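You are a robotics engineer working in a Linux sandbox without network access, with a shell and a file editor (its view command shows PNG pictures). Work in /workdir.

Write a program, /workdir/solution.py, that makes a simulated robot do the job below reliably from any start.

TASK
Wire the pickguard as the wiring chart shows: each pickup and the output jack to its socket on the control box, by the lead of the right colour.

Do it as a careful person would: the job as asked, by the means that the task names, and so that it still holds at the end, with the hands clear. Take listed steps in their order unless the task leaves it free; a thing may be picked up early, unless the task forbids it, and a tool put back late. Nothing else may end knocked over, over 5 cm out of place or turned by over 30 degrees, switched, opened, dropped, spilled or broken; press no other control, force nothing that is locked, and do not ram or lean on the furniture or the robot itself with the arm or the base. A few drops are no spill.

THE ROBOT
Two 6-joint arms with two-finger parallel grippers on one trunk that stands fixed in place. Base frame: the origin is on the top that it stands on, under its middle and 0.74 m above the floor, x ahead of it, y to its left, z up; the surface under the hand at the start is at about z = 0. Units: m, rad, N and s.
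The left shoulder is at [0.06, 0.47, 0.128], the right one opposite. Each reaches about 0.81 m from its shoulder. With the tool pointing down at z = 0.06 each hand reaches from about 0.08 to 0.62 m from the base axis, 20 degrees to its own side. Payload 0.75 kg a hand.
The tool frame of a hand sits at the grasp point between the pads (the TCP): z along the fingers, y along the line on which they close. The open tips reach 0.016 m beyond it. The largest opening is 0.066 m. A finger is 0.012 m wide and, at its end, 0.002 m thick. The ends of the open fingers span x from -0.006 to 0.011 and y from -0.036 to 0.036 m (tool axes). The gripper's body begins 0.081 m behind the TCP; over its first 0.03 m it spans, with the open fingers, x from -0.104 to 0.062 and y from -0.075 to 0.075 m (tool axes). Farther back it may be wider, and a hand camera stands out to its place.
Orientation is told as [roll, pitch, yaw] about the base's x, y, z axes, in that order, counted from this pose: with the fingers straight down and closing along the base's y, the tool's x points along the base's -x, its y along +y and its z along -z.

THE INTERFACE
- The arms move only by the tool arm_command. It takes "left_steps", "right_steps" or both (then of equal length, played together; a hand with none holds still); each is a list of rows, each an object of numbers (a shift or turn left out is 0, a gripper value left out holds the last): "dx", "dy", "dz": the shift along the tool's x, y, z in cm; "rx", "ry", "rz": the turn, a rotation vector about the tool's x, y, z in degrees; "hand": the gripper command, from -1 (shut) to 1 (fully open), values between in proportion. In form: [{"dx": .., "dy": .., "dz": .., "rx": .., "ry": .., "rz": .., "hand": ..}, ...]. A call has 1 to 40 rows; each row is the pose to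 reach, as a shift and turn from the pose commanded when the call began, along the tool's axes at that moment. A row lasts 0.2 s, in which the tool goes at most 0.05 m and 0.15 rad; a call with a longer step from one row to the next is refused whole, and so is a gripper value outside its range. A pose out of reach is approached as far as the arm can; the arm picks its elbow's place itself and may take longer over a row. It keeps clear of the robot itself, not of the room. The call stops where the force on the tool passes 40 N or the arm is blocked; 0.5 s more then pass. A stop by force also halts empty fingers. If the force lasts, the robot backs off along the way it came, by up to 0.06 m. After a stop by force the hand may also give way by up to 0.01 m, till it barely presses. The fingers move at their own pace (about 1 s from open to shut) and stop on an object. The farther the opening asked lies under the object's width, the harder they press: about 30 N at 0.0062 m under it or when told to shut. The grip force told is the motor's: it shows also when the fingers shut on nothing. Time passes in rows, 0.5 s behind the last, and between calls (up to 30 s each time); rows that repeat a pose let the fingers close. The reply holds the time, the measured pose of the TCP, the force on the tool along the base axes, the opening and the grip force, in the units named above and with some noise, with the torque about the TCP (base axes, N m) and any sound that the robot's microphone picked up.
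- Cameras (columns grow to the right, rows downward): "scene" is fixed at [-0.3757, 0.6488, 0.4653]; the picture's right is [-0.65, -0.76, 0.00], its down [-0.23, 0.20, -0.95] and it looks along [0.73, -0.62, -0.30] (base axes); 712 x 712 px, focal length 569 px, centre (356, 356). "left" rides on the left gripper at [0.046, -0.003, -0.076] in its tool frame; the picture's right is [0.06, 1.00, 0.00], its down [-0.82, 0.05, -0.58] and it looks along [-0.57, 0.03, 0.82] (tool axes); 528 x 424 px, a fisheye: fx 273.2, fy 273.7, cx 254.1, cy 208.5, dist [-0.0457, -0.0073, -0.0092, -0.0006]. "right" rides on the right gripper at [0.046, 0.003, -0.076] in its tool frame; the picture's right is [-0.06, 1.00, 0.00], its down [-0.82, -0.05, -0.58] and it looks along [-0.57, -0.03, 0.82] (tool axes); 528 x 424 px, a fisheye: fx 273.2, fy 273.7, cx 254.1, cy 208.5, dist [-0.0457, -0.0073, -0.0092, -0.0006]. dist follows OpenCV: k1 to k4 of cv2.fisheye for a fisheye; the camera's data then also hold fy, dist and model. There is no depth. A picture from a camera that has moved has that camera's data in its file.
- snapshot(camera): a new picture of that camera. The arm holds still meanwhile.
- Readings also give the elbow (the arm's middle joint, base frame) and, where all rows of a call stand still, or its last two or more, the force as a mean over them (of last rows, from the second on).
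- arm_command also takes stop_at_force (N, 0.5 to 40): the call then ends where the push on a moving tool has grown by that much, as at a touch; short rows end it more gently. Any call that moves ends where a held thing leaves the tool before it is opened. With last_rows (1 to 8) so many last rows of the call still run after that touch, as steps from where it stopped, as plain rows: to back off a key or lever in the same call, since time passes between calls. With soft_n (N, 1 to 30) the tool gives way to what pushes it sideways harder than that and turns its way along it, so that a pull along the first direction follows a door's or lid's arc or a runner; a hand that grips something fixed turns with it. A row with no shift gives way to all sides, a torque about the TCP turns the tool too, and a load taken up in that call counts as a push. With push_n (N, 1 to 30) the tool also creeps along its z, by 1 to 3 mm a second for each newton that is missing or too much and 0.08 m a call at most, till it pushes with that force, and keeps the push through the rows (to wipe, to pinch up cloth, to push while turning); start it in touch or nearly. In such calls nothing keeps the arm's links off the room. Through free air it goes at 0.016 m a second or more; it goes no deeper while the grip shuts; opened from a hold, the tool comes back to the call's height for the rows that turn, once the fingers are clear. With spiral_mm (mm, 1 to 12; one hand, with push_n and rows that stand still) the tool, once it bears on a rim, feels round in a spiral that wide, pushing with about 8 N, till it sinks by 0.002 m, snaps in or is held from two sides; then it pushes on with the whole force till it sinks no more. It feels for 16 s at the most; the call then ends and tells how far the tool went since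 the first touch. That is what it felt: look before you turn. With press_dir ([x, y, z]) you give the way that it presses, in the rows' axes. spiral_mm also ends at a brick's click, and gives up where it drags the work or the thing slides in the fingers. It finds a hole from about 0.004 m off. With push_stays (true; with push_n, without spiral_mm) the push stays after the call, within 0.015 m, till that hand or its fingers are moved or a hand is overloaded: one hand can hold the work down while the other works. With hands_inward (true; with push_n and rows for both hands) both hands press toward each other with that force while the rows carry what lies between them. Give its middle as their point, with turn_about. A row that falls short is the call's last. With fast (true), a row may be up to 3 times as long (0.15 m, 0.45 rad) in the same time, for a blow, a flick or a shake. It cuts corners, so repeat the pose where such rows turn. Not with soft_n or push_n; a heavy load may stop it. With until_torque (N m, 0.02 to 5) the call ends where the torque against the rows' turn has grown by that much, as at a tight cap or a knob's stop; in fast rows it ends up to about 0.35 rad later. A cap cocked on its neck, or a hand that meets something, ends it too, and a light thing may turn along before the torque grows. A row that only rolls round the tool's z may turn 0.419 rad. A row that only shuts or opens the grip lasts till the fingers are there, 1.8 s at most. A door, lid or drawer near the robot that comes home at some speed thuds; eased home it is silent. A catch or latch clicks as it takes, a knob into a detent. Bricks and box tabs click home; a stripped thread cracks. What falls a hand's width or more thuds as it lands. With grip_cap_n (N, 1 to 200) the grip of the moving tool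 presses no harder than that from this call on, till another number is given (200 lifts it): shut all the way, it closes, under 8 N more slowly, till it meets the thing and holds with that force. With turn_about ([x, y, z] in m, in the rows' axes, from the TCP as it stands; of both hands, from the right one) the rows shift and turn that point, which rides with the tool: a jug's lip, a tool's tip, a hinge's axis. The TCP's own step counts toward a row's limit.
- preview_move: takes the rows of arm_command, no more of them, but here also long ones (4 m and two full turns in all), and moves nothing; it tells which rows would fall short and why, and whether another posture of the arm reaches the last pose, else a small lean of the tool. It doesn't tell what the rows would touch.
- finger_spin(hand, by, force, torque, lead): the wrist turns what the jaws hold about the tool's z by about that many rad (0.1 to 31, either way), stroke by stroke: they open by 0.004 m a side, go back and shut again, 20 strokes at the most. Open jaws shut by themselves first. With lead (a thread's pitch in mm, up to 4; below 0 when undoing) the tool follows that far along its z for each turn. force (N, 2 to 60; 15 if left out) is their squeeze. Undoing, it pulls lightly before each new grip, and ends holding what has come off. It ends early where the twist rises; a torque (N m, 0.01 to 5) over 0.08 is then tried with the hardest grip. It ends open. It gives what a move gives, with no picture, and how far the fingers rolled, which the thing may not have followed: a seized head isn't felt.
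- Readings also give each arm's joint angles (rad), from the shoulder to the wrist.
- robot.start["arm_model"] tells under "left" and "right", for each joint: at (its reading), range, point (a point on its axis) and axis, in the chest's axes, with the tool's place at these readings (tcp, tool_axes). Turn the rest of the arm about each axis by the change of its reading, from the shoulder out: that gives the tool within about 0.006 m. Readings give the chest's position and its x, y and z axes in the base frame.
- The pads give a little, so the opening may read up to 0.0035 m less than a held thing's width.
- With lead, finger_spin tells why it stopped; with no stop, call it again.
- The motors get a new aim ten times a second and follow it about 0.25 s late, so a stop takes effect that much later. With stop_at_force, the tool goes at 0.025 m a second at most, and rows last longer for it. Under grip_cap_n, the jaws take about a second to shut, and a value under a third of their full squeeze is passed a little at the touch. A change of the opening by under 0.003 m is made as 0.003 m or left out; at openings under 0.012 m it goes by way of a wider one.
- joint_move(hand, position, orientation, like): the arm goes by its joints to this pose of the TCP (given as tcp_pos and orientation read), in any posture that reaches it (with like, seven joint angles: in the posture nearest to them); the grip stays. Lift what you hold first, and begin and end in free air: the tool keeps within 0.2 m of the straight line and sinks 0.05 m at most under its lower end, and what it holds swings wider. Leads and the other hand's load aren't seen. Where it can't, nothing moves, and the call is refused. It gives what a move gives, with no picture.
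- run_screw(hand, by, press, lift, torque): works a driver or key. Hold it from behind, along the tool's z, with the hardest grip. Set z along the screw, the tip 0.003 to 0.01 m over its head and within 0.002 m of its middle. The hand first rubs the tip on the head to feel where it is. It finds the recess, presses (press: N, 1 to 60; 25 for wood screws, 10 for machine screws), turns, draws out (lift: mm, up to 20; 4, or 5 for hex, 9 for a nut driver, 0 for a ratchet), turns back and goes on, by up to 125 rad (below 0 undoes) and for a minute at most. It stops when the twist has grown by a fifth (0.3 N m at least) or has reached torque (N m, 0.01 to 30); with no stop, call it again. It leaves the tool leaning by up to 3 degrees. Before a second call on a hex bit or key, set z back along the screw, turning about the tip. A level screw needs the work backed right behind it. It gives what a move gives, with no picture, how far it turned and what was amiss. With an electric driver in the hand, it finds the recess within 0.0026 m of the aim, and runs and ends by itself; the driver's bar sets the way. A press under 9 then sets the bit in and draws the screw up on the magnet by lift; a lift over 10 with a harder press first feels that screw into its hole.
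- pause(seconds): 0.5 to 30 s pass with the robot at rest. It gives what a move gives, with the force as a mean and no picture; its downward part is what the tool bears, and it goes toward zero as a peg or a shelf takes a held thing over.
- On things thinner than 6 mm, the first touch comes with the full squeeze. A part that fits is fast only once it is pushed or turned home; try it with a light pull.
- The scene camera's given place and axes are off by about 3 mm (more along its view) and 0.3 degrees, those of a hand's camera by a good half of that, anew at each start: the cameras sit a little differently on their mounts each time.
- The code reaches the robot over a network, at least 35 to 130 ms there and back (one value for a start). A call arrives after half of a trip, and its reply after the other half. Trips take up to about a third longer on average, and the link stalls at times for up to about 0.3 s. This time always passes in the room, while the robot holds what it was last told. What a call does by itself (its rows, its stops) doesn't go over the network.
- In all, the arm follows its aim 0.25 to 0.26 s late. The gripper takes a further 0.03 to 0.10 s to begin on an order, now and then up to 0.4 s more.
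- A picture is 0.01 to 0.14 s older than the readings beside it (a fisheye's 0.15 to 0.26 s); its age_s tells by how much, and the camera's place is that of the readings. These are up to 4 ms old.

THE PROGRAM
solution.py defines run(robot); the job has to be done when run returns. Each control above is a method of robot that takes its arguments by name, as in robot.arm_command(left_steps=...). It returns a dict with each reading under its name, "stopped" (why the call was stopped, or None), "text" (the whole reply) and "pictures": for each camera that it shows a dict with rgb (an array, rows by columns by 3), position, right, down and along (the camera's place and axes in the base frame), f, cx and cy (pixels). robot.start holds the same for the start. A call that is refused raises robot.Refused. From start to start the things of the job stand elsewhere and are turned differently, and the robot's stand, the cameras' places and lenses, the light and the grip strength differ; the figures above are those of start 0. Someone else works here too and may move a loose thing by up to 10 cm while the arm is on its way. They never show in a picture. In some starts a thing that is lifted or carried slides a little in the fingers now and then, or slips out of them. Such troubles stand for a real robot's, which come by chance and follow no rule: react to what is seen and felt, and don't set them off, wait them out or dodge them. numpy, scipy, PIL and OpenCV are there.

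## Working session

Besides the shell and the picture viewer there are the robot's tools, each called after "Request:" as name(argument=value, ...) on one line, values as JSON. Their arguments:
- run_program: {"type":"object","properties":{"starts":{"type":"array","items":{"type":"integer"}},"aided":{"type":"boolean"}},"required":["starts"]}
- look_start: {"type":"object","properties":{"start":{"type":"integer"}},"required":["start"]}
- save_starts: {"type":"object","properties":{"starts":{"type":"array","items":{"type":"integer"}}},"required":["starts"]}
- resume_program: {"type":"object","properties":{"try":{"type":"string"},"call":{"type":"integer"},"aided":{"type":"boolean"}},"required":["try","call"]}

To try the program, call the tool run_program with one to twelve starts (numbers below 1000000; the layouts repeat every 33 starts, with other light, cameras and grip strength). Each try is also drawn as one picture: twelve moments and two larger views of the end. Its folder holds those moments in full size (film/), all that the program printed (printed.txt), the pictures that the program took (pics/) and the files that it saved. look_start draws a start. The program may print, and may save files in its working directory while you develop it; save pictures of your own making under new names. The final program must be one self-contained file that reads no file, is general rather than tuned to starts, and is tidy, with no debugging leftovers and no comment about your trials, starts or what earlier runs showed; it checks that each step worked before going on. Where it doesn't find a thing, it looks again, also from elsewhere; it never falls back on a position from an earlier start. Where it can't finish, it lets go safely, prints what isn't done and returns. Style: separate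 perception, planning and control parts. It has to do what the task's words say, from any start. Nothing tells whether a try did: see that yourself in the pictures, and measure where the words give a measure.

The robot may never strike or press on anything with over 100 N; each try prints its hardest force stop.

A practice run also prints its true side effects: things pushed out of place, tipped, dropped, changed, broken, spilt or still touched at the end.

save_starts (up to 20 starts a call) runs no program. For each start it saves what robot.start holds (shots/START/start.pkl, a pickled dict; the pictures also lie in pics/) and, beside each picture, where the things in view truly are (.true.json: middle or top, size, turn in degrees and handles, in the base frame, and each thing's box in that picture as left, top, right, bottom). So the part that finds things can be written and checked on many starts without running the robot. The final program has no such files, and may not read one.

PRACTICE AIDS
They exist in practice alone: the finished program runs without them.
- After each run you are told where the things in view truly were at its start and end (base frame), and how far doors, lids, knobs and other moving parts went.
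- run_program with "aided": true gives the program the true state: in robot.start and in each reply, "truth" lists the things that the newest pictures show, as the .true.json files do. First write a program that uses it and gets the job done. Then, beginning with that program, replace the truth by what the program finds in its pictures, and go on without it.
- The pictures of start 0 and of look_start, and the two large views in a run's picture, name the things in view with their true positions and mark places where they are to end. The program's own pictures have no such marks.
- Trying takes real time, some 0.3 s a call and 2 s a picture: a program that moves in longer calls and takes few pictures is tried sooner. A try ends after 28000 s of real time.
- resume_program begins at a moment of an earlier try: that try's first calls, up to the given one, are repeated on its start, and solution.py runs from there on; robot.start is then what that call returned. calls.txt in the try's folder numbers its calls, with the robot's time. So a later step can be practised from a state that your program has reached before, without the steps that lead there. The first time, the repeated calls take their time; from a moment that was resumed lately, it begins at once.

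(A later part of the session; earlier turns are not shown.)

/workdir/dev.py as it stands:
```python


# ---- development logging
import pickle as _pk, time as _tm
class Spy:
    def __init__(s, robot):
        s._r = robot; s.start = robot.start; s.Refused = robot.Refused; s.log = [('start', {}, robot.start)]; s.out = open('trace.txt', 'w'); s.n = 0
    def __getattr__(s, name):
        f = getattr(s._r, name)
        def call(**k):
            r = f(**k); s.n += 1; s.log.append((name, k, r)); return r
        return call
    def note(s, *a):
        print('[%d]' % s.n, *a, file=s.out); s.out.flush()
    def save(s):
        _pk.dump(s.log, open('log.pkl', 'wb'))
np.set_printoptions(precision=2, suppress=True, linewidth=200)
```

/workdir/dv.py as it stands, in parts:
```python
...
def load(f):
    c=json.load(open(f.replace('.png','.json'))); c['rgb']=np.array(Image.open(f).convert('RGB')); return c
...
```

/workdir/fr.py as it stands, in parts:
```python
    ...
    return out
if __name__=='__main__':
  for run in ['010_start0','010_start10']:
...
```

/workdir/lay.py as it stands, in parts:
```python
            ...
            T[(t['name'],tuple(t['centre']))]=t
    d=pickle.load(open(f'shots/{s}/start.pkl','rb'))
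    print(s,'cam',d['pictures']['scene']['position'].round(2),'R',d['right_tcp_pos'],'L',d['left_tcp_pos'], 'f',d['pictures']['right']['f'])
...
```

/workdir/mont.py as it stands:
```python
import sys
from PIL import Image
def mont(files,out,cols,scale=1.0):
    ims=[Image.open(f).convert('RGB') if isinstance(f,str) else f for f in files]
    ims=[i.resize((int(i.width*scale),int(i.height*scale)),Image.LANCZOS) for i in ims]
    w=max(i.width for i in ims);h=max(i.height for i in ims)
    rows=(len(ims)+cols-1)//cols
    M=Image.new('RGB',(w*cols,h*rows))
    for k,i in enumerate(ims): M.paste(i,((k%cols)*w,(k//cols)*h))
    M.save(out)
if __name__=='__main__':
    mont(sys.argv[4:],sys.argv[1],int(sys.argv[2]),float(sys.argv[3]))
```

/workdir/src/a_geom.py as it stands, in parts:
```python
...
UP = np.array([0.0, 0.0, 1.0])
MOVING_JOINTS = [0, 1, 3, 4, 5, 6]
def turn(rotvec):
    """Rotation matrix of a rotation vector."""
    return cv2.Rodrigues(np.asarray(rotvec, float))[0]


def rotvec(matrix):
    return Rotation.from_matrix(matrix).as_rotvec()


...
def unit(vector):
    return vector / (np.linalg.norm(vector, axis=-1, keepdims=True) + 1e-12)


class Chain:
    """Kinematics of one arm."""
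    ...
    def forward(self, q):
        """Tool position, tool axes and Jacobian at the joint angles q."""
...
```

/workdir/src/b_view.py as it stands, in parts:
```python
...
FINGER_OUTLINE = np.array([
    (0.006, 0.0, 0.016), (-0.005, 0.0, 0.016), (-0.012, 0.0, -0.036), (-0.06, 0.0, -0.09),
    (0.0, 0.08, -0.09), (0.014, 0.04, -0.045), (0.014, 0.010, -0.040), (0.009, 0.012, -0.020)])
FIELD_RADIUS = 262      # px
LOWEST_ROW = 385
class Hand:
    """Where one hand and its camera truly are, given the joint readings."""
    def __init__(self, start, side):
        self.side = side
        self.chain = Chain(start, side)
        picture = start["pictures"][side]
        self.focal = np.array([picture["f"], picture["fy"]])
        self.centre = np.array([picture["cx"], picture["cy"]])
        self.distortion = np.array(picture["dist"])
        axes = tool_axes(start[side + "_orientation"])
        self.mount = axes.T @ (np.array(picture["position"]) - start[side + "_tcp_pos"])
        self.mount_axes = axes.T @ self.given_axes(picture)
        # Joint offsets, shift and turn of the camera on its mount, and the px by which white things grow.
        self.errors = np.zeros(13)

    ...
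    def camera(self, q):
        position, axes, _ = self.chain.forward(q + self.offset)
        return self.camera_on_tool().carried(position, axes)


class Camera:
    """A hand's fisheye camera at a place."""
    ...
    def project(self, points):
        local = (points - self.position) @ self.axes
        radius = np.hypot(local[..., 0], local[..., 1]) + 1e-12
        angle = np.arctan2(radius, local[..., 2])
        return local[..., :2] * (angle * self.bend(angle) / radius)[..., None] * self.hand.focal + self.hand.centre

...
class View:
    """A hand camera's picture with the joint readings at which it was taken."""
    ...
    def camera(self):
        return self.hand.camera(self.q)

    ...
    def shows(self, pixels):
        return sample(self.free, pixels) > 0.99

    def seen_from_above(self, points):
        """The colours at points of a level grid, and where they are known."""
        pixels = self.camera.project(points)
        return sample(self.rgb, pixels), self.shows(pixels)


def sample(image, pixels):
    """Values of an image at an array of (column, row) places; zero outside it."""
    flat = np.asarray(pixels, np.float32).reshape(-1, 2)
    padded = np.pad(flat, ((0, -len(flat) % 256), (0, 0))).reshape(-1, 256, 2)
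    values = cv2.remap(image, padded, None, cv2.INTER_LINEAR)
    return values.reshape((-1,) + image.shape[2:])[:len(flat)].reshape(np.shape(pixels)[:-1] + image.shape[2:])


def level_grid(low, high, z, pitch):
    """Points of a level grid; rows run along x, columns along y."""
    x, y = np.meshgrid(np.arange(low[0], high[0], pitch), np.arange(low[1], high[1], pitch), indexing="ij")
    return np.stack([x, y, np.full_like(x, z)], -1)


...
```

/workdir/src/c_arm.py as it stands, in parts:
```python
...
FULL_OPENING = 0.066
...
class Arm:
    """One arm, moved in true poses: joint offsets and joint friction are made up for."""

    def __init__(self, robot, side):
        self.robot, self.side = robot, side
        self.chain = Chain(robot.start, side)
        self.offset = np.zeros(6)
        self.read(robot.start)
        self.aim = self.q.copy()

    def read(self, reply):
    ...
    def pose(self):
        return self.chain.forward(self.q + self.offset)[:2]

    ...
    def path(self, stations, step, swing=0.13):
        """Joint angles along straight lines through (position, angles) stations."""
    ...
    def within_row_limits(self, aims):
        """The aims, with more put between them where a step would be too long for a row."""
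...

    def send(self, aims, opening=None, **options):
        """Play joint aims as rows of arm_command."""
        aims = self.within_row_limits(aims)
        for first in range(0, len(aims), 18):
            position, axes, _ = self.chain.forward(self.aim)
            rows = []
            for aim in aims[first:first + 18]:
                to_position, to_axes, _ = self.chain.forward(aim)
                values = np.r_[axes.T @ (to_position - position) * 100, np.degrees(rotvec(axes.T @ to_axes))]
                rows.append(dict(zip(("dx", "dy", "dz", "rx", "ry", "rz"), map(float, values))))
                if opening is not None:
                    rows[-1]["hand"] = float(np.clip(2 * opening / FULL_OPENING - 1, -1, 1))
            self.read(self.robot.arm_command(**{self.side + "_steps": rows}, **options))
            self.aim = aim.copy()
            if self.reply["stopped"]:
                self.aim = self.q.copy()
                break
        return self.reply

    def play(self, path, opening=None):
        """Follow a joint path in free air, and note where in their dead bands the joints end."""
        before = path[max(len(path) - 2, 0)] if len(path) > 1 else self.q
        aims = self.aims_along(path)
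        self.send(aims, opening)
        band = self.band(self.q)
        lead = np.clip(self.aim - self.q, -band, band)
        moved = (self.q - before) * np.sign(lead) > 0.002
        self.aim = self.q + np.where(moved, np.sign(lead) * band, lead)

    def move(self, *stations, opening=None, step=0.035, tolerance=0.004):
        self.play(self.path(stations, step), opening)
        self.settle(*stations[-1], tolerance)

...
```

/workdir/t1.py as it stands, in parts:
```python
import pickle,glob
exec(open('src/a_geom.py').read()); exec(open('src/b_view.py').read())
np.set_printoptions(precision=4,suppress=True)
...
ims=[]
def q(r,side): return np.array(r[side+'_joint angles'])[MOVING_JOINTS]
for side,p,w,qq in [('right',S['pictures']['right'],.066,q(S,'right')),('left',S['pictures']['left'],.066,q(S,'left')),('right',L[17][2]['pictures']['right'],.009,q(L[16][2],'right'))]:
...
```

View /workdir/v/m.png

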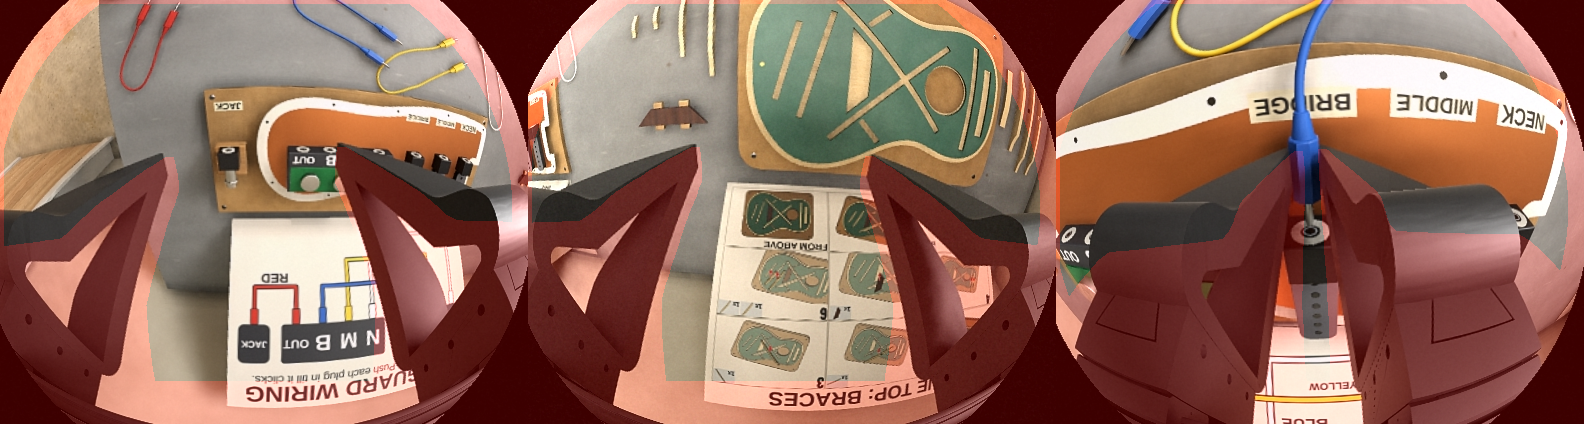

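```bash
cd /workdir && python3 - <<'E'
s=open('src/b_view.py').read()
a=s.index("    (0.006, 0.0, 0.016)"); b=s.index("FIELD_RADIUS")
s=s[:a]+'''    (0.008, 0.0, 0.016), (-0.001, 0.0, 0.016), (-0.0135, 0.0, -0.058), (-0.03, 0.0, -0.09), (0.0, 0.09, -0.09),
    (0.014, 0.09, -0.025), (0.014, 0.028, -0.025), (0.014, 0.0124, -0.029), (0.008, 0.002, 0.016)])
'''+s[b:]
s=s.replace("FIELD_RADIUS = 262","FIELD_RADIUS = 270")
open('src/b_view.py','w').write(s)
E
cat > src/b_board.py <<'E'


# ============================================================================
# Perception: the pickguard, and the hands' errors against it
# ============================================================================

# Board frame: origin on the table under the face of socket N, x into the sockets, y to the left.
GUARD_TOP = 0.026
SOCKET_HEIGHT = 0.0386
RING_RADIUS = 0.0085
SOCKETS = {"NECK": 0.1664, "MIDDLE": 0.1132, "BRIDGE": 0.060,
           "N": 0.0, "M": -0.034, "B": -0.068, "OUT": -0.102, "JACK": -0.1933}
BAND_WIDTH = 0.013
# The inner edge of the pickguard's white border in mm, in pieces that have the border on their right.
BAND_PIECES = [
    [(-50.6, 186.0), (-54.8, 140.6), (-55.8, 110.4), (-55.2, 85.3), (-52.6, 55.3), (-49.2, 32.6), (-46.3, 10.0),
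     (-45.2, -12.5), (-46.1, -35.1), (-48.2, -57.8), (-49.8, -77.8), (-49.8, -97.9), (-46.7, -115.6),
     (-38.8, -130.6), (-27.4, -139.6), (-12.5, -144.3), (5.0, -146.0), (20.0, -145.1), (35.6, -141.2),
     (49.9, -134.6), (59.1, -127.2)],
    [(-4.0, 203.6), (-22.6, 203.6), (-44.0, 203.3)],
    [(62.0, 183.5), (18.0, 183.5)],
    [(68.5, 32.6), (73.5, 45.2), (84.3, 77.8), (87.1, 90.4), (91.6, 130.5), (92.4, 148.1), (93.6, 186.0)]]
LABELLED = (0.032, 0.189)       # span of y in which labels lie over the border's inner edge
# What stands on the pickguard and beside it: x, y and z from and to.
BLOCKS = np.array([
    [(0.0, 0.089), (0.153, 0.179), (0.026, 0.051)], [(0.0, 0.089), (0.100, 0.126), (0.026, 0.051)],
    [(0.0, 0.089), (0.047, 0.073), (0.026, 0.051)], [(0.0, 0.073), (-0.120, 0.019), (0.026, 0.051)],
    [(0.028, 0.068), (-0.115, 0.014), (0.051, 0.064)], [(-0.004, 0.05), (-0.209, -0.178), (0.010, 0.051)]])


class Board:
    """Where the board with the pickguard lies."""

    def __init__(self, pose):
        self.pose = np.array(pose, float)

    @property
    def axes(self):
        return turn(UP * self.pose[2])

    def to_base(self, points):
        return np.asarray(points) @ self.axes.T + np.r_[self.pose[:2], 0]

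    def to_local(self, points):
        return (points - np.r_[self.pose[:2], 0]) @ self.axes

    def socket(self, name):
        return self.to_base([0.0, SOCKETS[name], SOCKET_HEIGHT])


def band_stations():
    """Points on the border's inner edge, and the directions from them into the border."""
    points, normals = [], []
    for piece in BAND_PIECES:
        piece = np.c_[np.array(piece) / 1000, np.full(len(piece), GUARD_TOP)]
        length = np.r_[0, np.cumsum(np.linalg.norm(np.diff(piece, axis=0), axis=1))]
        curve, stations = CubicSpline(length, piece), np.arange(0, length[-1], 0.004)
        points.append(curve(stations))
        normals.append(np.cross(unit(curve(stations, 1)), UP))
    return np.vstack(points), np.vstack(normals)


def white_edges():
    """Points where the board turns white, each with the direction into the white and that along the edge."""
    inner, into = band_stations()
    along = np.cross(UP, into)
    plain = (inner[:, 0] > -0.046) | (inner[:, 1] < LABELLED[0]) | (inner[:, 1] > LABELLED[1])
    edges = [(inner[plain], into[plain], along[plain]), (inner + BAND_WIDTH * into, -into, along)]
    angle = np.arange(16) * np.pi / 8
    radial = np.c_[0 * angle, np.cos(angle), np.sin(angle)]
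    for y in SOCKETS.values():
        edges.append(([-0.0002, y, SOCKET_HEIGHT] + RING_RADIUS * radial, -radial, np.cross([1, 0, 0], radial)))
    return [np.vstack(column) for column in zip(*edges)]


BAND_INNER, BAND_INTO = band_stations()
EDGE_POINTS, EDGE_INTO, EDGE_ALONG = white_edges()
ON_RING = EDGE_POINTS[:, 2] != GUARD_TOP


def hidden_by_blocks(eye, points):
    """Which points the blocks hide from the eye, both in the board frame."""
    span = (points - eye)[:, None, :, None]
    crossing = np.sort((BLOCKS - eye[:, None]) / np.where(np.abs(span) < 1e-9, 1e-9, span), axis=-1)
    enter, leave = crossing[..., 0].max(-1), crossing[..., 1].min(-1)
    return ((enter < leave) & (enter > 0) & (enter < 1)).any(1)


def match_band(view, board, reach):
    """The board's pose, within reach of the given one, at which the white border fits the view best."""
    pitch, best = 0.002, (-np.inf, board.pose)
    middle = BAND_INNER + BAND_INTO * BAND_WIDTH / 2
    shifts = np.arange(-reach, reach + 1e-6, pitch)
    low, high = middle.min(0) - reach - 0.06, middle.max(0) + reach + 0.06
    colours, known = view.seen_from_above(board.to_base(level_grid(low, high, GUARD_TOP, pitch)))
    white = np.log(colours.min(-1) + 20)
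    ridge = np.minimum(white - cv2.morphologyEx(white, cv2.MORPH_OPEN, np.ones((13, 13))), 0.7)
    ridge = cv2.GaussianBlur((ridge - 0.15) * known, (0, 0), 1.0).astype(np.float32)
    for yaw in np.radians(np.arange(-9, 9.1, 1.5)):
        places = (middle @ turn(UP * yaw).T)[::2, :2]
        grid = places + np.stack(np.meshgrid(shifts, shifts, indexing="ij"), -1)[:, :, None]
        score = sample(ridge, ((grid - low[:2]) / pitch)[..., ::-1]).mean(-1)
        i, j = np.unravel_index(score.argmax(), score.shape)
        if score[i, j] > best[0]:
            best = score[i, j], np.r_[board.to_base([shifts[i], shifts[j], 0])[:2], board.pose[2] + yaw]
    return Board(best[1])


def measure_edges(view, camera, board, reach, among=True):
    """The white edges found within reach px of where they are expected: indices, picture normals, places along these."""
    eye, points = board.to_local(camera.position), board.to_base(EDGE_POINTS)
    pixels = camera.project(points)
    tangent = unit(camera.project(board.to_base(EDGE_POINTS + 1e-4 * EDGE_ALONG)) - pixels)
    normal = tangent[:, ::-1] * [1, -1]
    scale = ((camera.project(board.to_base(EDGE_POINTS + 1e-3 * EDGE_INTO)) - pixels) * normal).sum(1)
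    normal *= np.sign(scale)[:, None]
    facing = np.where(ON_RING, unit(eye - EDGE_POINTS)[:, 0] < -0.3, True)
    usable = (among & facing & (np.abs(scale) > np.where(ON_RING, 0.6, 0.3)) & view.shows(pixels)
              & ~hidden_by_blocks(eye, EDGE_POINTS) & (~ON_RING | (reach <= 4)))
    steps = np.arange(-reach - 3, reach + 3.01, 0.25)
    lines = pixels[:, None] + steps[:, None] * normal[:, None]
    profile = sum(sample(view.rgb[..., 2], lines + k * tangent[:, None]) for k in (-0.7, 0, 0.7)) / 3
    rise = ndimage.gaussian_filter1d(profile, 3.2, order=1, axis=1) * 4
    rise *= view.shows(lines)
    peak = (rise * (np.abs(steps) <= reach) * (1 - 0.4 * (steps / reach) ** 2)).argmax(1).clip(1, len(steps) - 2)
    before, top, after = (rise[np.arange(len(peak)), peak + k] for k in (-1, 0, 1))
    found = usable & (top > 9) & (np.abs(before - after) < 2 * (2 * top - before - after))
    shift = steps[peak] + 0.125 * (after - before) / np.maximum(2 * top - before - after, 1e-6)
    return np.flatnonzero(found), normal[found], ((pixels * normal).sum(1) + shift)[found]


def edge_misfit(camera, board, edges):
    index, normal, place = edges
    return (camera.project(board.to_base(EDGE_POINTS[index])) * normal).sum(1) - place - camera.hand.errors[12]


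def fit(misfit, start, mean, spread, scale, rounds=4):
    """Robust least squares with a Gaussian prior; misfits well beyond scale count for little."""
    x = np.array(start, float)
    for _ in range(rounds):
        values = misfit(x)
        jac = np.stack([(misfit(x + 1e-3 * row) - values) / 1e-3 for row in np.diag(spread)], 1)
        weight = 1 / (scale ** 2 * (1 + (values / scale) ** 2) ** 2)
        x += spread * np.linalg.solve(jac.T @ (jac * weight[:, None]) + np.eye(len(x)),
                                      -jac.T @ (weight * values) - (x - mean) / spread)
    return x


def register(view, board, reach):
    """The board's edges in one view, found without trusting the camera's place; None if they don't fit."""
    board, given = match_band(view, board, reach), view.camera
    pivot = board.to_base([0, 0, GUARD_TOP])

    def moved(x):
        return Camera(view.hand, pivot + x[:3] + turn(x[3:]) @ (given.position - pivot), turn(x[3:]) @ given.axes)

    x, spread = np.zeros(6), np.array([0.01, 0.01, 0.01, 0.04, 0.04, 0.02])
    for search in (14, 12, 9, 7, 5, 4, 3, 2):
        edges = measure_edges(view, moved(x), board, search)
        if len(edges[0]) < 40:
            return None
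        x = fit(lambda x: edge_misfit(moved(x), board, edges), x, 0, spread, search * 0.6, 3)
    return edges if np.sum(np.abs(edge_misfit(moved(x), board, edges)) < 0.7) >= 70 else None


class Survey:
    """The board's pose and the hands' errors, fitted to all views of the board together."""

    ERROR_SPREAD = np.r_[np.full(6, 0.03), np.full(3, 0.002), np.full(3, 0.004), 0.3]

    def __init__(self, hands, guess):
        self.hands, self.board, self.views = hands, Board(guess), []

    def add(self, view):
        edges = register(view, self.board, 0.04 if self.views else 0.1)
        if edges is None:
            return False
        if not self.views:
            self.board.pose = match_band(view, self.board, 0.1).pose
        self.views.append((view, edges))
        for scale in (30, 8, 2):
            self.solve(scale, 2)
        return True

    def misfit(self, x):
        self.board.pose = x[:3]
        for hand, errors in zip(self.hands, x[3:].reshape(-1, 13)):
            hand.errors = errors
        return np.concatenate([edge_misfit(view.camera, self.board, edges) for view, edges in self.views])

    def solve(self, scale, rounds):
        start = np.concatenate([self.board.pose] + [hand.errors for hand in self.hands])
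        spread = np.concatenate([np.full(3, 0.1)] + [self.ERROR_SPREAD] * len(self.hands))
        mean = np.r_[self.board.pose, 0 * start[3:]]
        return self.misfit(fit(self.misfit, start, mean, spread, scale, rounds))

    def refine(self):
        """Measure all edges again where they are now expected; gives each view's count of edges that fit."""
        for reach, scale in ((4, 2), (2, 1)):
            self.views = [(view, measure_edges(view, view.camera, self.board, reach)) for view, _ in self.views]
            self.solve(scale, 3)
        return [np.sum(np.abs(edge_misfit(view.camera, self.board, edges)) < 0.7) for view, edges in self.views]
E
cat > t2.py <<'E'
import pickle,glob,sys,time
for f in ('a_geom','b_view','b_board'): exec(open(f'src/{f}.py').read())
np.set_printoptions(precision=2,suppress=True,linewidth=200)
def draw(v,board,edges=None):
    im=cv2.resize(v.rgb,None,fx=2,fy=2).astype(np.uint8); c=v.camera
    for p in c.project(board.to_base(EDGE_POINTS)): cv2.circle(im,tuple(((p*2+.5)*16).astype(int).tolist()),16,(255,0,255),-1,cv2.LINE_AA,4)
    if edges is not None:
        r=edge_misfit(c,board,edges)
        for p,e in zip(c.project(board.to_base(EDGE_POINTS[edges[0]])),r): cv2.circle(im,tuple(((p*2+.5)*16).astype(int).tolist()),20,(0,255,0) if abs(e)<.7 else (0,0,255),-1,cv2.LINE_AA,4)
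    return im[...,::-1]
def survey006(s,verbose=True):
    S=pickle.load(open(f'shots/{s}/start.pkl','rb')); L=pickle.load(open(f'runs/006_start{s}/log.pkl','rb'))
    H={k:Hand(S,k) for k in ('right','left')}; sv=Survey(list(H.values()),(0.375,-0.19,0)); last=S; out=''
    for t,r in L:
        if t!='snap': last=r; continue
        for k,p in r['pictures'].items():
            if k=='scene': continue
            v=View(H[k],p,np.array(last[k+'_joint angles'])[MOVING_JOINTS],0.066)
            out+=k[0] if sv.add(v) else '-'
    print(out); print(np.array(sv.refine())); r=sv.solve(1,1); print('rms',np.sqrt(np.mean(r[np.abs(r)<1]**2)),np.mean(np.abs(r)<1),sv.board.pose*1000)
    for h in H.values(): print(h.errors*1000)
    return sv
if __name__=='__main__':
    for s in (0,3,5):
        t=time.time(); sv=survey006(s); print(time.time()-t)
        pickle.dump(sv,open(f'sv{s}.pkl','wb'))
E
python3 t2.py
```

```text
rrrrr-rrrrrrrrrrrr-rrrrrrrllllllll
[203 113 125 177 120 185 157 172 146 170 167 176 122  96 137 135 130 144  87 116 156 138 138 107  42 185  49 124 130 161  93  74]
rms 0.41187739433534176 0.9390461112210567 [ 403.94 -167.02    5.1 ]
[ 20.56   3.52  -3.41 -49.78  -9.19  -9.64  -1.92   1.7    0.08   1.64   2.32  -0.51  95.53]
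[-13.39  -3.46 -11.2   38.8   19.17 -26.74  -1.24   0.37   1.58   2.27   5.45   0.42 179.94]
28.01652765274048
rrrrrrrrrrrrrrrrrrrrrrrrrr-lllllll
[192 159 180 127 140  83 180 158 209 209 160 189 169 147 102 133 166 113  90 139  85 102   5 190 137 165 156  97  64 150 181  68  69]
rms 0.3812528472216858 0.9816569240072566 [ 399.06 -217.15   -3.03]
[ -1.65  -1.48   3.93  -4.68  17.29 -52.9    1.25   1.98  -1.97  -0.18  -0.74  -1.29 125.28]
[ 16.91  -1.97   7.53 -25.23 -11.54  41.99   2.76  -0.05  -2.91   1.54  -4.77  -0.78 252.84]
29.218847513198853
rrr-rrrrrrrrrrrrrr-rrrrrrr-lllllll
[213 102 157  90  77 153 182 246 116 187 165 166 119 189 179 220 111  95  59 166 127 127 111 120 161  79  64 160 153  84  68]
rms 0.3588975003041956 0.9856552923277548 [ 352.11 -219.66    0.34]
[ 21.88   4.84   2.96 -65.94  -2.88  75.36  -1.87  -0.23   0.96  -2.41  -2.2    1.37 145.22]
[ -7.88  -0.39   1.47  45.54  -9.99   6.15  -2.72  -0.5   -1.71  -2.48   5.85   0.01 193.97]
25.99309206008911
```

```bash
cd /workdir && cat > t3.py <<'E'
exec(open('t2.py').read().split("if __name__")[0])
SV=[pickle.load(open(f'sv{s}.pkl','rb')) for s in (0,3,5)]
for sv in SV:
    sv.views=[(v,e) for v,e in sv.views if np.mean(np.abs(edge_misfit(v.camera,sv.board,e))<0.7)>0.8 and len(e[0])>50]
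    print(len(sv.views))
from scipy.optimize import least_squares
P0=[np.array(p,float) for p in BAND_PIECES]; names=list(SOCKETS); Y0=dict(SOCKETS)
N=[]
for p in P0:
    t=unit(np.gradient(p,axis=0)); N.append(np.c_[t[:,1],-t[:,0]])
n=sum(len(p) for p in P0); E0=EDGE_POINTS.copy()
# linear model for the shifts of the edge points
inner,into=band_stations(); W=[]; k=0
for p in P0:
    L=np.r_[0,np.cumsum(np.linalg.norm(np.diff(p,axis=0),axis=1))]/1000; st=np.arange(0,L[-1],0.004)
    w=np.zeros((len(st),n)); w[:,k:k+len(p)]=CubicSpline(L,np.eye(len(p)))(st); W.append(w); k+=len(p)
W=np.vstack(W); plain=(inner[:,0]>-0.046)|(inner[:,1]<LABELLED[0])|(inner[:,1]>LABELLED[1]); ni=plain.sum(); no=len(inner)
def setm(m):
    global EDGE_POINTS
    d=(W@m[:n])[:,None]*into; E=E0.copy(); E[:ni]+=d[plain]; E[ni:ni+no]+=d+into*m[n]+UP*m[n+1]
    R=E[ni+no:].reshape(8,16,3); R+=m[n+2:n+26].reshape(8,1,3); R-=EDGE_INTO[ni+no:].reshape(8,16,3)*m[n+26]; E[:ni+no,2]+=m[n+27]
    EDGE_POINTS=E
nm=n+28
def mis(x):
    setm(x[:nm]); return np.concatenate([sv.misfit(x[nm+29*i:nm+29*i+29]) for i,sv in enumerate(SV)])
x=np.concatenate([np.zeros(nm)]+[np.concatenate([sv.board.pose]+[h.errors for h in sv.hands]) for sv in SV])
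sp=np.concatenate([np.full(nm,0.001)]+[np.r_[.1,.1,.1,Survey.ERROR_SPREAD,Survey.ERROR_SPREAD]]*3)
sp[n+27]=1e-6; sp[n+2+9:n+2+11]=1e-6
mean=x.copy()
for i in range(3): mean[nm+29*i+3:nm+29*i+29]=0
x=fit(mis,x,mean,sp,1.0,4); r=mis(x); print('rms',np.sqrt(np.mean(r[np.abs(r)<1]**2)),np.mean(np.abs(r)<1))
m=x[:nm]*1000; print('ctrl',m[:n]); print('width',m[n],'outer z',m[n+1],'ring r',m[n+26]); print(m[n+2:n+26].reshape(8,3).T)
k=0
for p,nn in zip(P0,N): print([tuple(q) for q in (p+nn*m[k:k+len(p),None]).round(1).tolist()]); k+=len(p)
for i in range(3): print(x[nm+29*i:nm+29*i+29]*1000)
sv=SV[1]; ims=[draw(v,sv.board,e) for v,e in (sv.views[8],sv.views[16])]; cv2.imwrite('v/m.png',np.hstack(ims))
E
time python3 t3.py
```

```text
21
31
27
rms 0.27790291490899 0.9979360165118679
ctrl [ 0.5   0.12  0.06  0.25  0.09  0.09 -0.05 -0.09  0.04 -0.02 -0.09 -0.11 -0.18 -0.14  0.02  0.35  0.28  0.06  0.31  0.38  0.51 -0.27 -0.14 -0.26  0.01 -0.04  0.6   0.68  0.58  0.42  0.16  0.32 -0.02]
width -0.07992489338121554 outer z -0.7465745526341984 ring r -0.5311543404284259
[[-0.3  -0.06 -0.   -0.    0.    0.    0.11  0.  ]
 [ 0.03  0.07  0.11  0.    0.04  0.1   0.1   0.  ]
 [-0.27 -0.34 -0.27 -0.07  0.06  0.14  0.12  0.  ]]
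[(-51.1, 186.0), (-54.9, 140.6), (-55.9, 110.4), (-55.5, 85.3), (-52.7, 55.3), (-49.3, 32.6), (-46.3, 10.0), (-45.1, -12.5), (-46.1, -35.1), (-48.2, -57.8), (-49.7, -77.8), (-49.7, -97.9), (-46.5, -115.5), (-38.7, -130.5), (-27.4, -139.6), (-12.6, -144.6), (5.0, -146.3), (20.0, -145.2), (35.7, -141.5), (50.1, -134.9), (59.4, -127.6)]
[(-4.0, 203.3), (-22.6, 203.5), (-44.0, 203.0)]
[(62.0, 183.5), (18.0, 183.5)]
[(69.1, 32.4), (74.1, 45.0), (84.9, 77.6), (87.5, 90.3), (91.8, 130.5), (92.7, 148.1), (93.6, 186.0)]
[ 404.16 -167.24    2.7    20.27    5.07   -3.5   -50.72   -9.65   -8.74   -2.      1.74   -0.42    1.5     2.93   -0.5   245.73  -14.4     2.31  -11.83   41.21   16.5   -27.21   -1.19    0.43
   -0.49    2.4     4.56    0.42  296.95]
[ 399.67 -217.79   -7.51   -4.04   -1.48    3.29   -4.76   17.62  -52.19    1.38    2.33   -1.68    1.02   -0.72   -1.35  263.68   14.01   -0.46    7.96  -23.41  -16.15   36.49    1.69   -0.31
   -3.7    -0.65   -1.15   -0.62  289.17]
[ 351.73 -219.4    -1.21   22.13    4.31    2.8   -65.58   -2.26   75.43   -1.53   -0.3     1.45   -2.85   -2.98    1.39  313.79   -7.49    0.98   -0.64   45.86   -7.89    6.9    -2.26   -0.29
   -1.11   -1.68    4.39   -0.05  230.18]
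real	0m11.283s
user	0m11.433s
sys	0m0.555s
```

View /workdir/v/m.png

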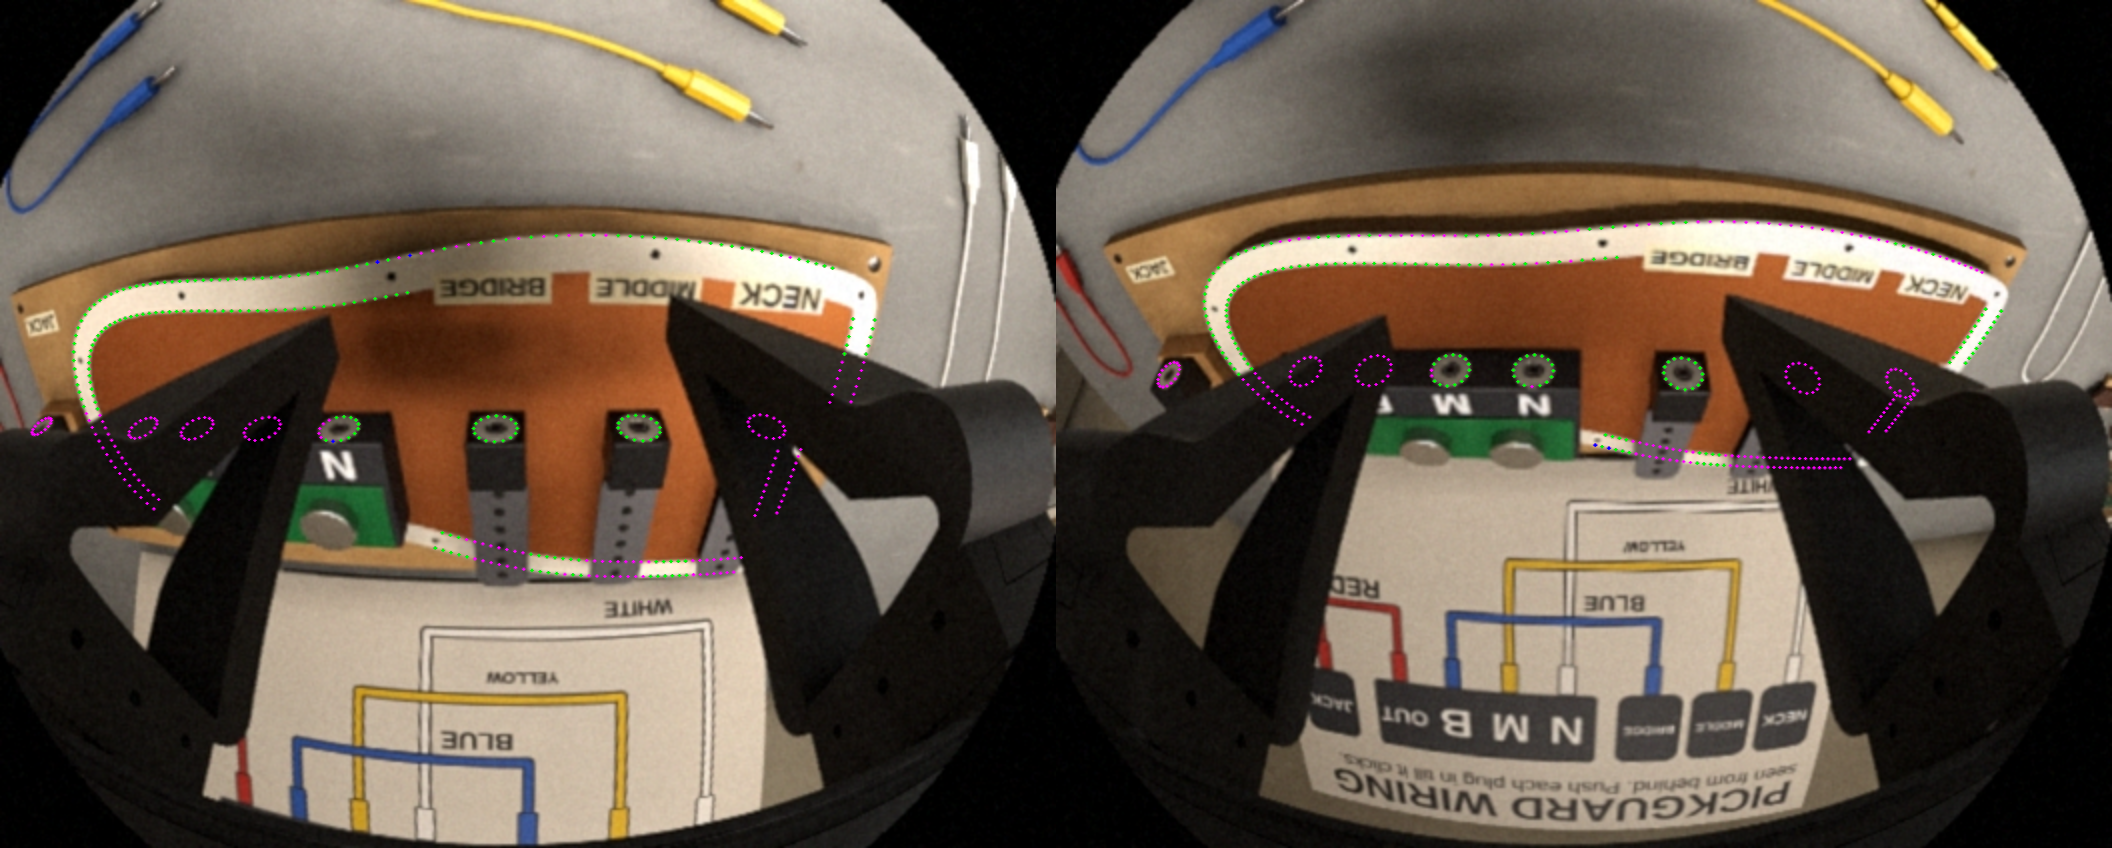

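```bash
cd /workdir && python3 - <<'E'
s=open('src/b_board.py').read()
a=s.index("BAND_PIECES = ["); b=s.index("LABELLED")
s=s[:a]+'''BAND_PIECES = [
    [(-51.1, 186.0), (-54.9, 140.6), (-55.9, 110.4), (-55.5, 85.3), (-52.7, 55.3), (-49.3, 32.6), (-46.3, 10.0),
     (-45.1, -12.5), (-46.1, -35.1), (-48.2, -57.8), (-49.7, -77.8), (-49.7, -97.9), (-46.5, -115.5),
     (-38.7, -130.5), (-27.4, -139.6), (-12.6, -144.6), (5.0, -146.3), (20.0, -145.2), (35.7, -141.5),
     (50.1, -134.9), (59.4, -127.6)],
    [(-4.0, 203.3), (-22.6, 203.5), (-44.0, 203.0)],
    [(62.0, 183.5), (18.0, 183.5)],
    [(69.1, 32.4), (74.1, 45.0), (84.9, 77.6), (87.5, 90.3), (91.8, 130.5), (92.7, 148.1), (93.6, 186.0)]]
'''+s[b:]
s=s.replace("RING_RADIUS = 0.0085","RING_RADIUS = 0.008").replace("SOCKET_HEIGHT = 0.0386","SOCKET_HEIGHT = 0.0385")
s=s.replace("(inner + BAND_WIDTH * into, -into, along)","(inner + BAND_WIDTH * into - 0.0007 * UP, -into, along)")
s=s.replace("ON_RING = EDGE_POINTS[:, 2] != GUARD_TOP","ON_RING = EDGE_POINTS[:, 2] > GUARD_TOP + 0.001")
open('src/b_board.py','w').write(s)
s=open('src/c_arm.py').read()
s=s.replace('''    def __init__(self, robot, side):
        self.robot, self.side = robot, side
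        self.chain = Chain(robot.start, side)
        self.offset = np.zeros(6)
        self.read(robot.start)
        self.aim = self.q.copy()
''','''    def __init__(self, robot, hand):
        self.robot, self.hand, self.side, self.chain = robot, hand, hand.side, hand.chain
        self.read(robot.start)
        self.aim = self.q.copy()

    @property
    def offset(self):
        return self.hand.offset

    def look(self):
        self.read(self.robot.pause(seconds=0.5))
        picture = self.robot.snapshot(camera=self.side)["pictures"][self.side]
        return View(self.hand, picture, self.q, self.width)
''')
a=s.index("    def send("); b=s.index("    def play(")
s=s[:a]+'''    def rows(self, aims):
        position, axes, _ = self.chain.forward(self.aim)
        rows = []
        for aim in aims:
            to_position, to_axes, _ = self.chain.forward(aim)
            values = np.r_[axes.T @ (to_position - position) * 100, np.degrees(rotvec(axes.T @ to_axes))]
            rows.append(dict(zip(("dx", "dy", "dz", "rx", "ry", "rz"), map(float, values))))
        return rows

    def send(self, aims, opening=None, **options):
        """Play joint aims as rows of arm_command."""
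        aims = self.within_row_limits(aims)
        for first in range(0, len(aims), 18):
            rows = self.rows(aims[first:first + 18])
            if opening is not None:
                rows = [dict(row, hand=float(np.clip(2 * opening / FULL_OPENING - 1, -1, 1))) for row in rows]
            self.read(self.robot.arm_command(**{self.side + "_steps": rows}, **options))
            self.aim = aims[first + len(rows) - 1].copy()
            if self.reply["stopped"]:
                self.aim = self.q.copy()
                break
        return self.reply

'''+s[b:]
open('src/c_arm.py','w').write(s)
E
cat > exp5.py <<'E'
BOARD_VIEWS={'right':[((-0.03,-0.17,0.11),(0,0.15,0)),((-0.05,-0.05,0.10),(0,-0.2,0)),((-0.14,0.0,0.11),(0,-0.1,0.2)),((-0.04,0.11,0.10),(0,0.1,0)),((0.0,0.08,0.14),(0,0,-1.2)),
   ((-0.02,0.0,0.16),(0.35,0.3,0)),((0.02,-0.08,0.14),(0,0,1.3)),((0.0,0.0,0.17),(0,0.1,2.6))],
   'left':[((-0.04,0.17,0.17),(0,0,-0.8)),((-0.06,0.16,0.11),(0,-0.15,0)),((0.0,0.19,0.14),(0,0.2,-1.57)),((-0.15,0.17,0.11),(0,-0.1,-0.4)),((0.04,0.24,0.15),(0.2,0,-2.3))]}
LOOKOUTS={'right':[((0.25,-0.45,0.17),(0,0.3,0)),((0.40,-0.47,0.17),(0,0.3,0)),((0.22,-0.25,0.17),(0,0.3,0)),((0.32,-0.25,0.17),(0,0.3,0)),((0.2,-0.05,0.17),(0,0.3,0)),((0.3,-0.05,0.17),(0,0.3,0))],
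 'left':[((0.2,0.12,0.17),(0,0.3,0)),((0.3,0.12,0.17),(0,0.3,0)),((0.41,0.14,0.17),(0,0.3,0))]}
PARK={'right':((0.28,-0.42,0.22),(0,0,0)),'left':((0.28,0.40,0.22),(0,0,0))}
def run(robot):
    robot=Spy(robot)
    try: exp(robot)
    finally: robot.save()
def exp(robot):
    H={k:Hand(robot.start,k) for k in ('right','left')}; A={k:Arm(robot,H[k]) for k in H}
    sv=Survey(list(H.values()),(0.375,-0.19,0))
    def mv(a,p,ang,**k):
        try: a.move((np.array(p),np.array(ang)),tolerance=0.02,**k)
        except Unreachable: robot.note('UNREACH',p,ang); return False
        t=[l for l in a.reply['text'].split('\n') if not l.startswith(('left_','right_','chest','time','right joint','left joint'))]
        if t: robot.note('mv',p,ang,t)
        return True
    mv(A['left'],*PARK['left'])
    a=A['right']
    mv(a,(0.36,-0.19,0.2),(0,0,0)); robot.note('first',sv.add(a.look()),sv.board.pose)
    for side in ('right','left'):
        a=A[side]
        for p,ang in BOARD_VIEWS[side]:
            if mv(a,sv.board.to_base(p),np.array(ang)+[0,0,sv.board.pose[2]]): robot.note('view',sv.add(a.look()),sv.board.pose*1000,a.hand.errors*1000)
        robot.note(np.array(sv.refine()),sv.board.pose*1000,a.hand.errors*1000)
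        for p,ang in LOOKOUTS[side][::-1]:
            if mv(a,p,ang): a.look()
        mv(a,*PARK[side])
    a=A['right']; seen=[]
    for name,k,r in robot.log:
        for t in r.get('truth',[]):
            if t['name']=='red plug' and t['centre'] not in seen:
                seen.append(t['centre']); c=np.array(t['centre']); yaw=np.radians(t['yaw']+90)
                for y,lean in ((yaw,0),(yaw-2*np.pi,0),(yaw-np.pi,0),(yaw-np.pi,0.4)):
                    ang=np.array([0,lean,y]); g=c+UP*0.011
                    try: path=a.path([(np.r_[0.3,c[1],0.12],ang),(g+UP*0.1,ang),(g,ang)],0.05,0.4)
                    except Unreachable: robot.note(c,y,lean,'unreach'); continue
                    r=robot.preview_move(right_steps=a.rows(path)); robot.note(c,y,lean,len(path),{k:v for k,v in r.items()})
    _pk.dump((sv.board.pose,{k:H[k].errors for k in H}),open('cal.pkl','wb'))
E
cat src/a_geom.py src/b_view.py src/b_board.py src/c_arm.py dev.py exp5.py > solution.py
```

```text
(no output)
```

Request:
run_program(starts=[18,4], aided=true)

```text
start 18: the program ran to its end; ended at 84 s after 71 calls; force stops 0; side effects: none; picture: runs/013_start18/film.png
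truly, at the start (base frame, m): white lead middle [0.488, 0.105, 0.002]; white plug middle [0.388, 0.134, 0.005], turned 58.0 degrees; white plug middle [0.411, 0.17, 0.005], turned 58.0 degrees; yellow lead middle [0.231, -0.126, 0.002]; yellow plug middle [0.156, -0.067, 0.005], turned 31.0 degrees; yellow plug middle [0.192, -0.045, 0.005], turned 31.0 degrees; blue lead middle [0.223, -0.255, 0.002]; blue plug middle [0.222, -0.174, 0.005], turned -13.0 degrees; blue plug middle [0.262, -0.184, 0.005], turned -13.0 degrees; red lead middle [0.231, -0.349, 0.002]; red plug middle [0.18, -0.405, 0.005], turned 121.0 degrees; red plug middle [0.158, -0.369, 0.005], turned 121.0 degrees; finger brace middle [0.295, 0.255, 0.005], turned -2.0 degrees; finger brace middle [0.29, 0.29, 0.005], turned 0.0 degrees; short tone bar middle [0.305, 0.33, 0.006], turned 0.0 degrees; wiring chart middle [0.634, -0.16, 0.133], turned -90.0 degrees
truly, at the end (base frame, m): white lead middle [0.488, 0.105, 0.002]; white plug middle [0.388, 0.134, 0.005], turned 58.0 degrees; white plug middle [0.411, 0.17, 0.005], turned 58.0 degrees; yellow lead middle [0.231, -0.126, 0.002]; yellow plug middle [0.156, -0.067, 0.005], turned 31.0 degrees; yellow plug middle [0.192, -0.045, 0.005], turned 31.0 degrees; blue lead middle [0.223, -0.255, 0.002]; blue plug middle [0.222, -0.174, 0.005], turned -13.0 degrees; blue plug middle [0.262, -0.184, 0.005], turned -13.0 degrees; red lead middle [0.231, -0.349, 0.002]; red plug middle [0.18, -0.405, 0.005], turned 121.0 degrees; red plug middle [0.158, -0.369, 0.005], turned 121.0 degrees; long tone bar middle [0.315, 0.37, 0.007], turned 0.0 degrees; short tone bar middle [0.305, 0.33, 0.006], turned 0.0 degrees; finger brace middle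 [0.29, 0.29, 0.005], turned 0.0 degrees; finger brace middle [0.295, 0.255, 0.005], turned -2.0 degrees

start 4: the program ran to its end; ended at 85 s after 75 calls; force stops 0; side effects: none; picture: runs/013_start4/film.png
truly, at the start (base frame, m): white lead middle [0.248, 0.055, 0.002]; white plug middle [0.164, -0.004, 0.005], turned 113.0 degrees; white plug middle [0.147, 0.034, 0.005], turned 113.0 degrees; yellow lead middle [0.247, -0.165, 0.002]; yellow plug middle [0.246, -0.074, 0.005], turned -22.0 degrees; yellow plug middle [0.285, -0.089, 0.005], turned -22.0 degrees; blue lead middle [0.21, -0.302, 0.002]; blue plug middle [0.198, -0.222, 0.005], turned -6.0 degrees; blue plug middle [0.24, -0.226, 0.005], turned -6.0 degrees; red lead middle [0.347, -0.399, 0.004]; red plug middle [0.296, -0.42, 0.005], turned 123.0 degrees; red plug middle [0.272, -0.385, 0.005], turned 123.0 degrees; long tone bar middle [0.315, 0.37, 0.007], turned 0.0 degrees; bridge plate middle [0.435, 0.31, 0.01], turned 0.0 degrees; bracing leaflet middle [0.633, 0.595, 0.133], turned -90.0 degrees; plate rest middle [0.435, 0.31, 0.004], turned -90.0 degrees
truly, at the end (base frame, m): white lead middle [0.248, 0.055, 0.002]; white plug middle [0.164, -0.004, 0.005], turned 113.0 degrees; white plug middle [0.147, 0.034, 0.005], turned 113.0 degrees; yellow lead middle [0.247, -0.165, 0.002]; yellow plug middle [0.246, -0.074, 0.005], turned -22.0 degrees; yellow plug middle [0.285, -0.089, 0.005], turned -22.0 degrees; blue lead middle [0.21, -0.302, 0.002]; blue plug middle [0.198, -0.222, 0.005], turned -6.0 degrees; blue plug middle [0.24, -0.226, 0.005], turned -6.0 degrees; red lead middle [0.347, -0.399, 0.004]; red plug middle [0.296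, -0.42, 0.005], turned 123.0 degrees; red plug middle [0.272, -0.385, 0.005], turned 123.0 degrees; long tone bar middle [0.315, 0.37, 0.007], turned 0.0 degrees; short tone bar middle [0.305, 0.33, 0.006], turned 0.0 degrees; finger brace middle [0.29, 0.29, 0.005], turned 0.0 degrees; finger brace middle [0.295, 0.255, 0.005], turned -2.0 degrees
```

```bash
cd /workdir && tail -n +8 runs/013_start18/trace.txt | cut -c1-520; echo; grep -v "^\[[0-9]*\] view" runs/013_start4/trace.txt | cut -c1-330 | head -7;  python3 mont.py v/m.png 5 0.6 $(ls runs/013_start18/pics/*{right,left}.png | sort | tail -n +3)
```

```text
[25] view True [ 407.79 -167.32   -6.19] [  0.39  -4.7    5.23  -8.43 -21.69  -9.45   1.46   0.84  -0.86   0.63  -2.14  -0.31 357.56]
[28] view True [ 407.94 -167.27   -6.07] [  0.3   -4.27   4.73  -8.49 -21.31  -9.5    1.4    0.85  -0.91   0.33  -2.3   -0.31 334.4 ]
[28] [220 138 188 181 112 180 141 204] [ 407.95 -167.25   -6.06] [  0.22  -3.78   4.06  -8.46 -20.74  -9.67   1.5    0.81  -0.87   0.15  -2.81  -0.3  338.49]
[48] UNREACH [0.37 0.   0.17] [ 0.    0.   -0.81]
[51] view True [ 404.17 -162.95    6.56] [ 11.52  -0.54   9.84 -23.69 -14.05 -47.85   0.08   0.63   0.23   0.35  -0.42   0.73 175.86]
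[51] UNREACH [0.4  0.03 0.14] [ 0.    0.2  -1.56]
[54] view True [ 405.97 -164.99    0.63] [  7.28   5.91  -1.56 -20.   -15.1  -59.88  -0.15   0.67   0.19   0.19  -0.72   0.94 186.91]
[57] view True [ 405.94 -164.96    0.71] [  6.69   5.12  -1.1  -18.27 -16.18 -60.89  -0.07   0.77   0.36  -1.01  -0.65   0.94 175.25]
[57] [219 138 189 184 112 180 141 206 176 161 183] [ 406.03 -165.05    0.27] [  6.53   4.81  -0.04 -18.22 -17.65 -61.47  -0.15   0.78   0.24  -1.31  -0.48   0.95 185.5 ]
[67] [ 0.18 -0.41  0.01] 3.6826447217080354 0 unreach
[67] [ 0.18 -0.41  0.01] -2.600540585471551 0 unreach
[68] [ 0.18 -0.41  0.01] 0.5410520681182422 0 8 {'stopped': None, 'text': "right hand would fall short: row 8 (row 8: the arm would meet the robot's body; short by 0.011 m and 0.0 rad; another posture of the arm reaches the last pose)", 'right hand would fall short': "row 8 (row 8: the arm would meet the robot's body; short by 0.011 m and 0.0 rad; another posture of the arm reaches the last pose)", 'truth': [{'name': 'white lead', 'centre': [0.488, 0.105, 0.002], 'corners': [[0.406, 0.123, 0.005], [0.541, 0.067, 0.
[69] [ 0.18 -0.41  0.01] 0.5410520681182422 0.4 8 {'stopped': None, 'text': 'every row is in reach', 'every row is in reach': '', 'truth': [{'name': 'white lead', 'centre': [0.488, 0.105, 0.002], 'corners': [[0.406, 0.123, 0.005], [0.541, 0.067, 0.002], [0.554, 0.092, 0.002], [0.429, 0.159, 0.005]], 'top_z': 0.005}, {'name': 'white plug', 'centre': [0.388, 0.134, 0.005], 'size': [0.01, 0.01, 0.047], 'yaw': 58.0, 'tilt': 90, 'foot_top_z': [0.0, 0.01]}, {'name': 'white plug', 'centre': [0.411, 0.17, 0.005], 'size': [
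[69] [ 0.16 -0.37  0.01] 3.6826447217080354 0 unreach
[69] [ 0.16 -0.37  0.01] -2.600540585471551 0 unreach
[70] [ 0.16 -0.37  0.01] 0.5410520681182422 0 8 {'stopped': None, 'text': "right hand would fall short: row 8 (row 8: the arm would meet the robot's body; short by 0.027 m and 0.0 rad; no clear posture reaches the last pose from here; it does with the tool turned by [-0.244, 0.07, 0.0] rad about the base axes)", 'right hand would fall short': "row 8 (row 8: the arm would meet the robot's body; short by 0.027 m and 0.0 rad; no clear posture reaches the last pose from here; it does with the tool turned by [-0.244, 0.
[71] [ 0.16 -0.37  0.01] 0.5410520681182422 0.4 8 {'stopped': None, 'text': 'every row is in reach', 'every row is in reach': '', 'truth': [{'name': 'white lead', 'centre': [0.488, 0.105, 0.002], 'corners': [[0.406, 0.123, 0.005], [0.541, 0.067, 0.002], [0.554, 0.092, 0.002], [0.429, 0.159, 0.005]], 'top_z': 0.005}, {'name': 'white plug', 'centre': [0.388, 0.134, 0.005], 'size': [0.01, 0.01, 0.047], 'yaw': 58.0, 'tilt': 90, 'foot_top_z': [0.0, 0.01]}, {'name': 'white plug', 'centre': [0.411, 0.17, 0.005], 'size': [

[4] first True [ 0.4  -0.16 -0.07]
[28] [220 149 187 117 186 123 183 141 202] [ 399.84 -162.63    4.95] [ -0.24  -3.76   4.53  23.72   3.37 -72.5   -1.79   0.49  -0.7    0.78   0.25  -1.4  220.  ]
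[54] UNREACH [0.4  0.02 0.14] [ 0.    0.2  -1.58]
[60] [220 149 187 118 186 123 183 141 202  67 148 161 170] [ 398.25 -160.94   10.24] [ 21.06  10.13 -26.89 -64.01  62.78  26.77   0.52   1.54   5.81   2.04  -5.67  -0.77 334.33]
[70] [ 0.3  -0.42  0.01] 3.717551306747922 0 unreach
[71] [ 0.3  -0.42  0.01] -2.5656340004316642 0 10 {'stopped': None, 'text': 'every row is in reach', 'every row is in reach': '', 'truth': [{'name': 'white lead', 'centre': [0.248, 0.055, 0.002], 'corners': [[0.167, 0.043, 0.005], [0.184, 0.004, 0.005], [0.312, 0.067, 0.002], [0.303, 0.095, 0.002]], 'top_z': 0.005}, {'name': 'wh
[72] [ 0.3  -0.42  0.01] 0.5759586531581289 0 6 {'stopped': None, 'text': 'every row is in reach', 'every row is in reach': '', 'truth': [{'name': 'white lead', 'centre': [0.248, 0.055, 0.002], 'corners': [[0.167, 0.043, 0.005], [0.184, 0.004, 0.005], [0.312, 0.067, 0.002], [0.303, 0.095, 0.002]], 'top_z': 0.005}, {'name': 'whit
```

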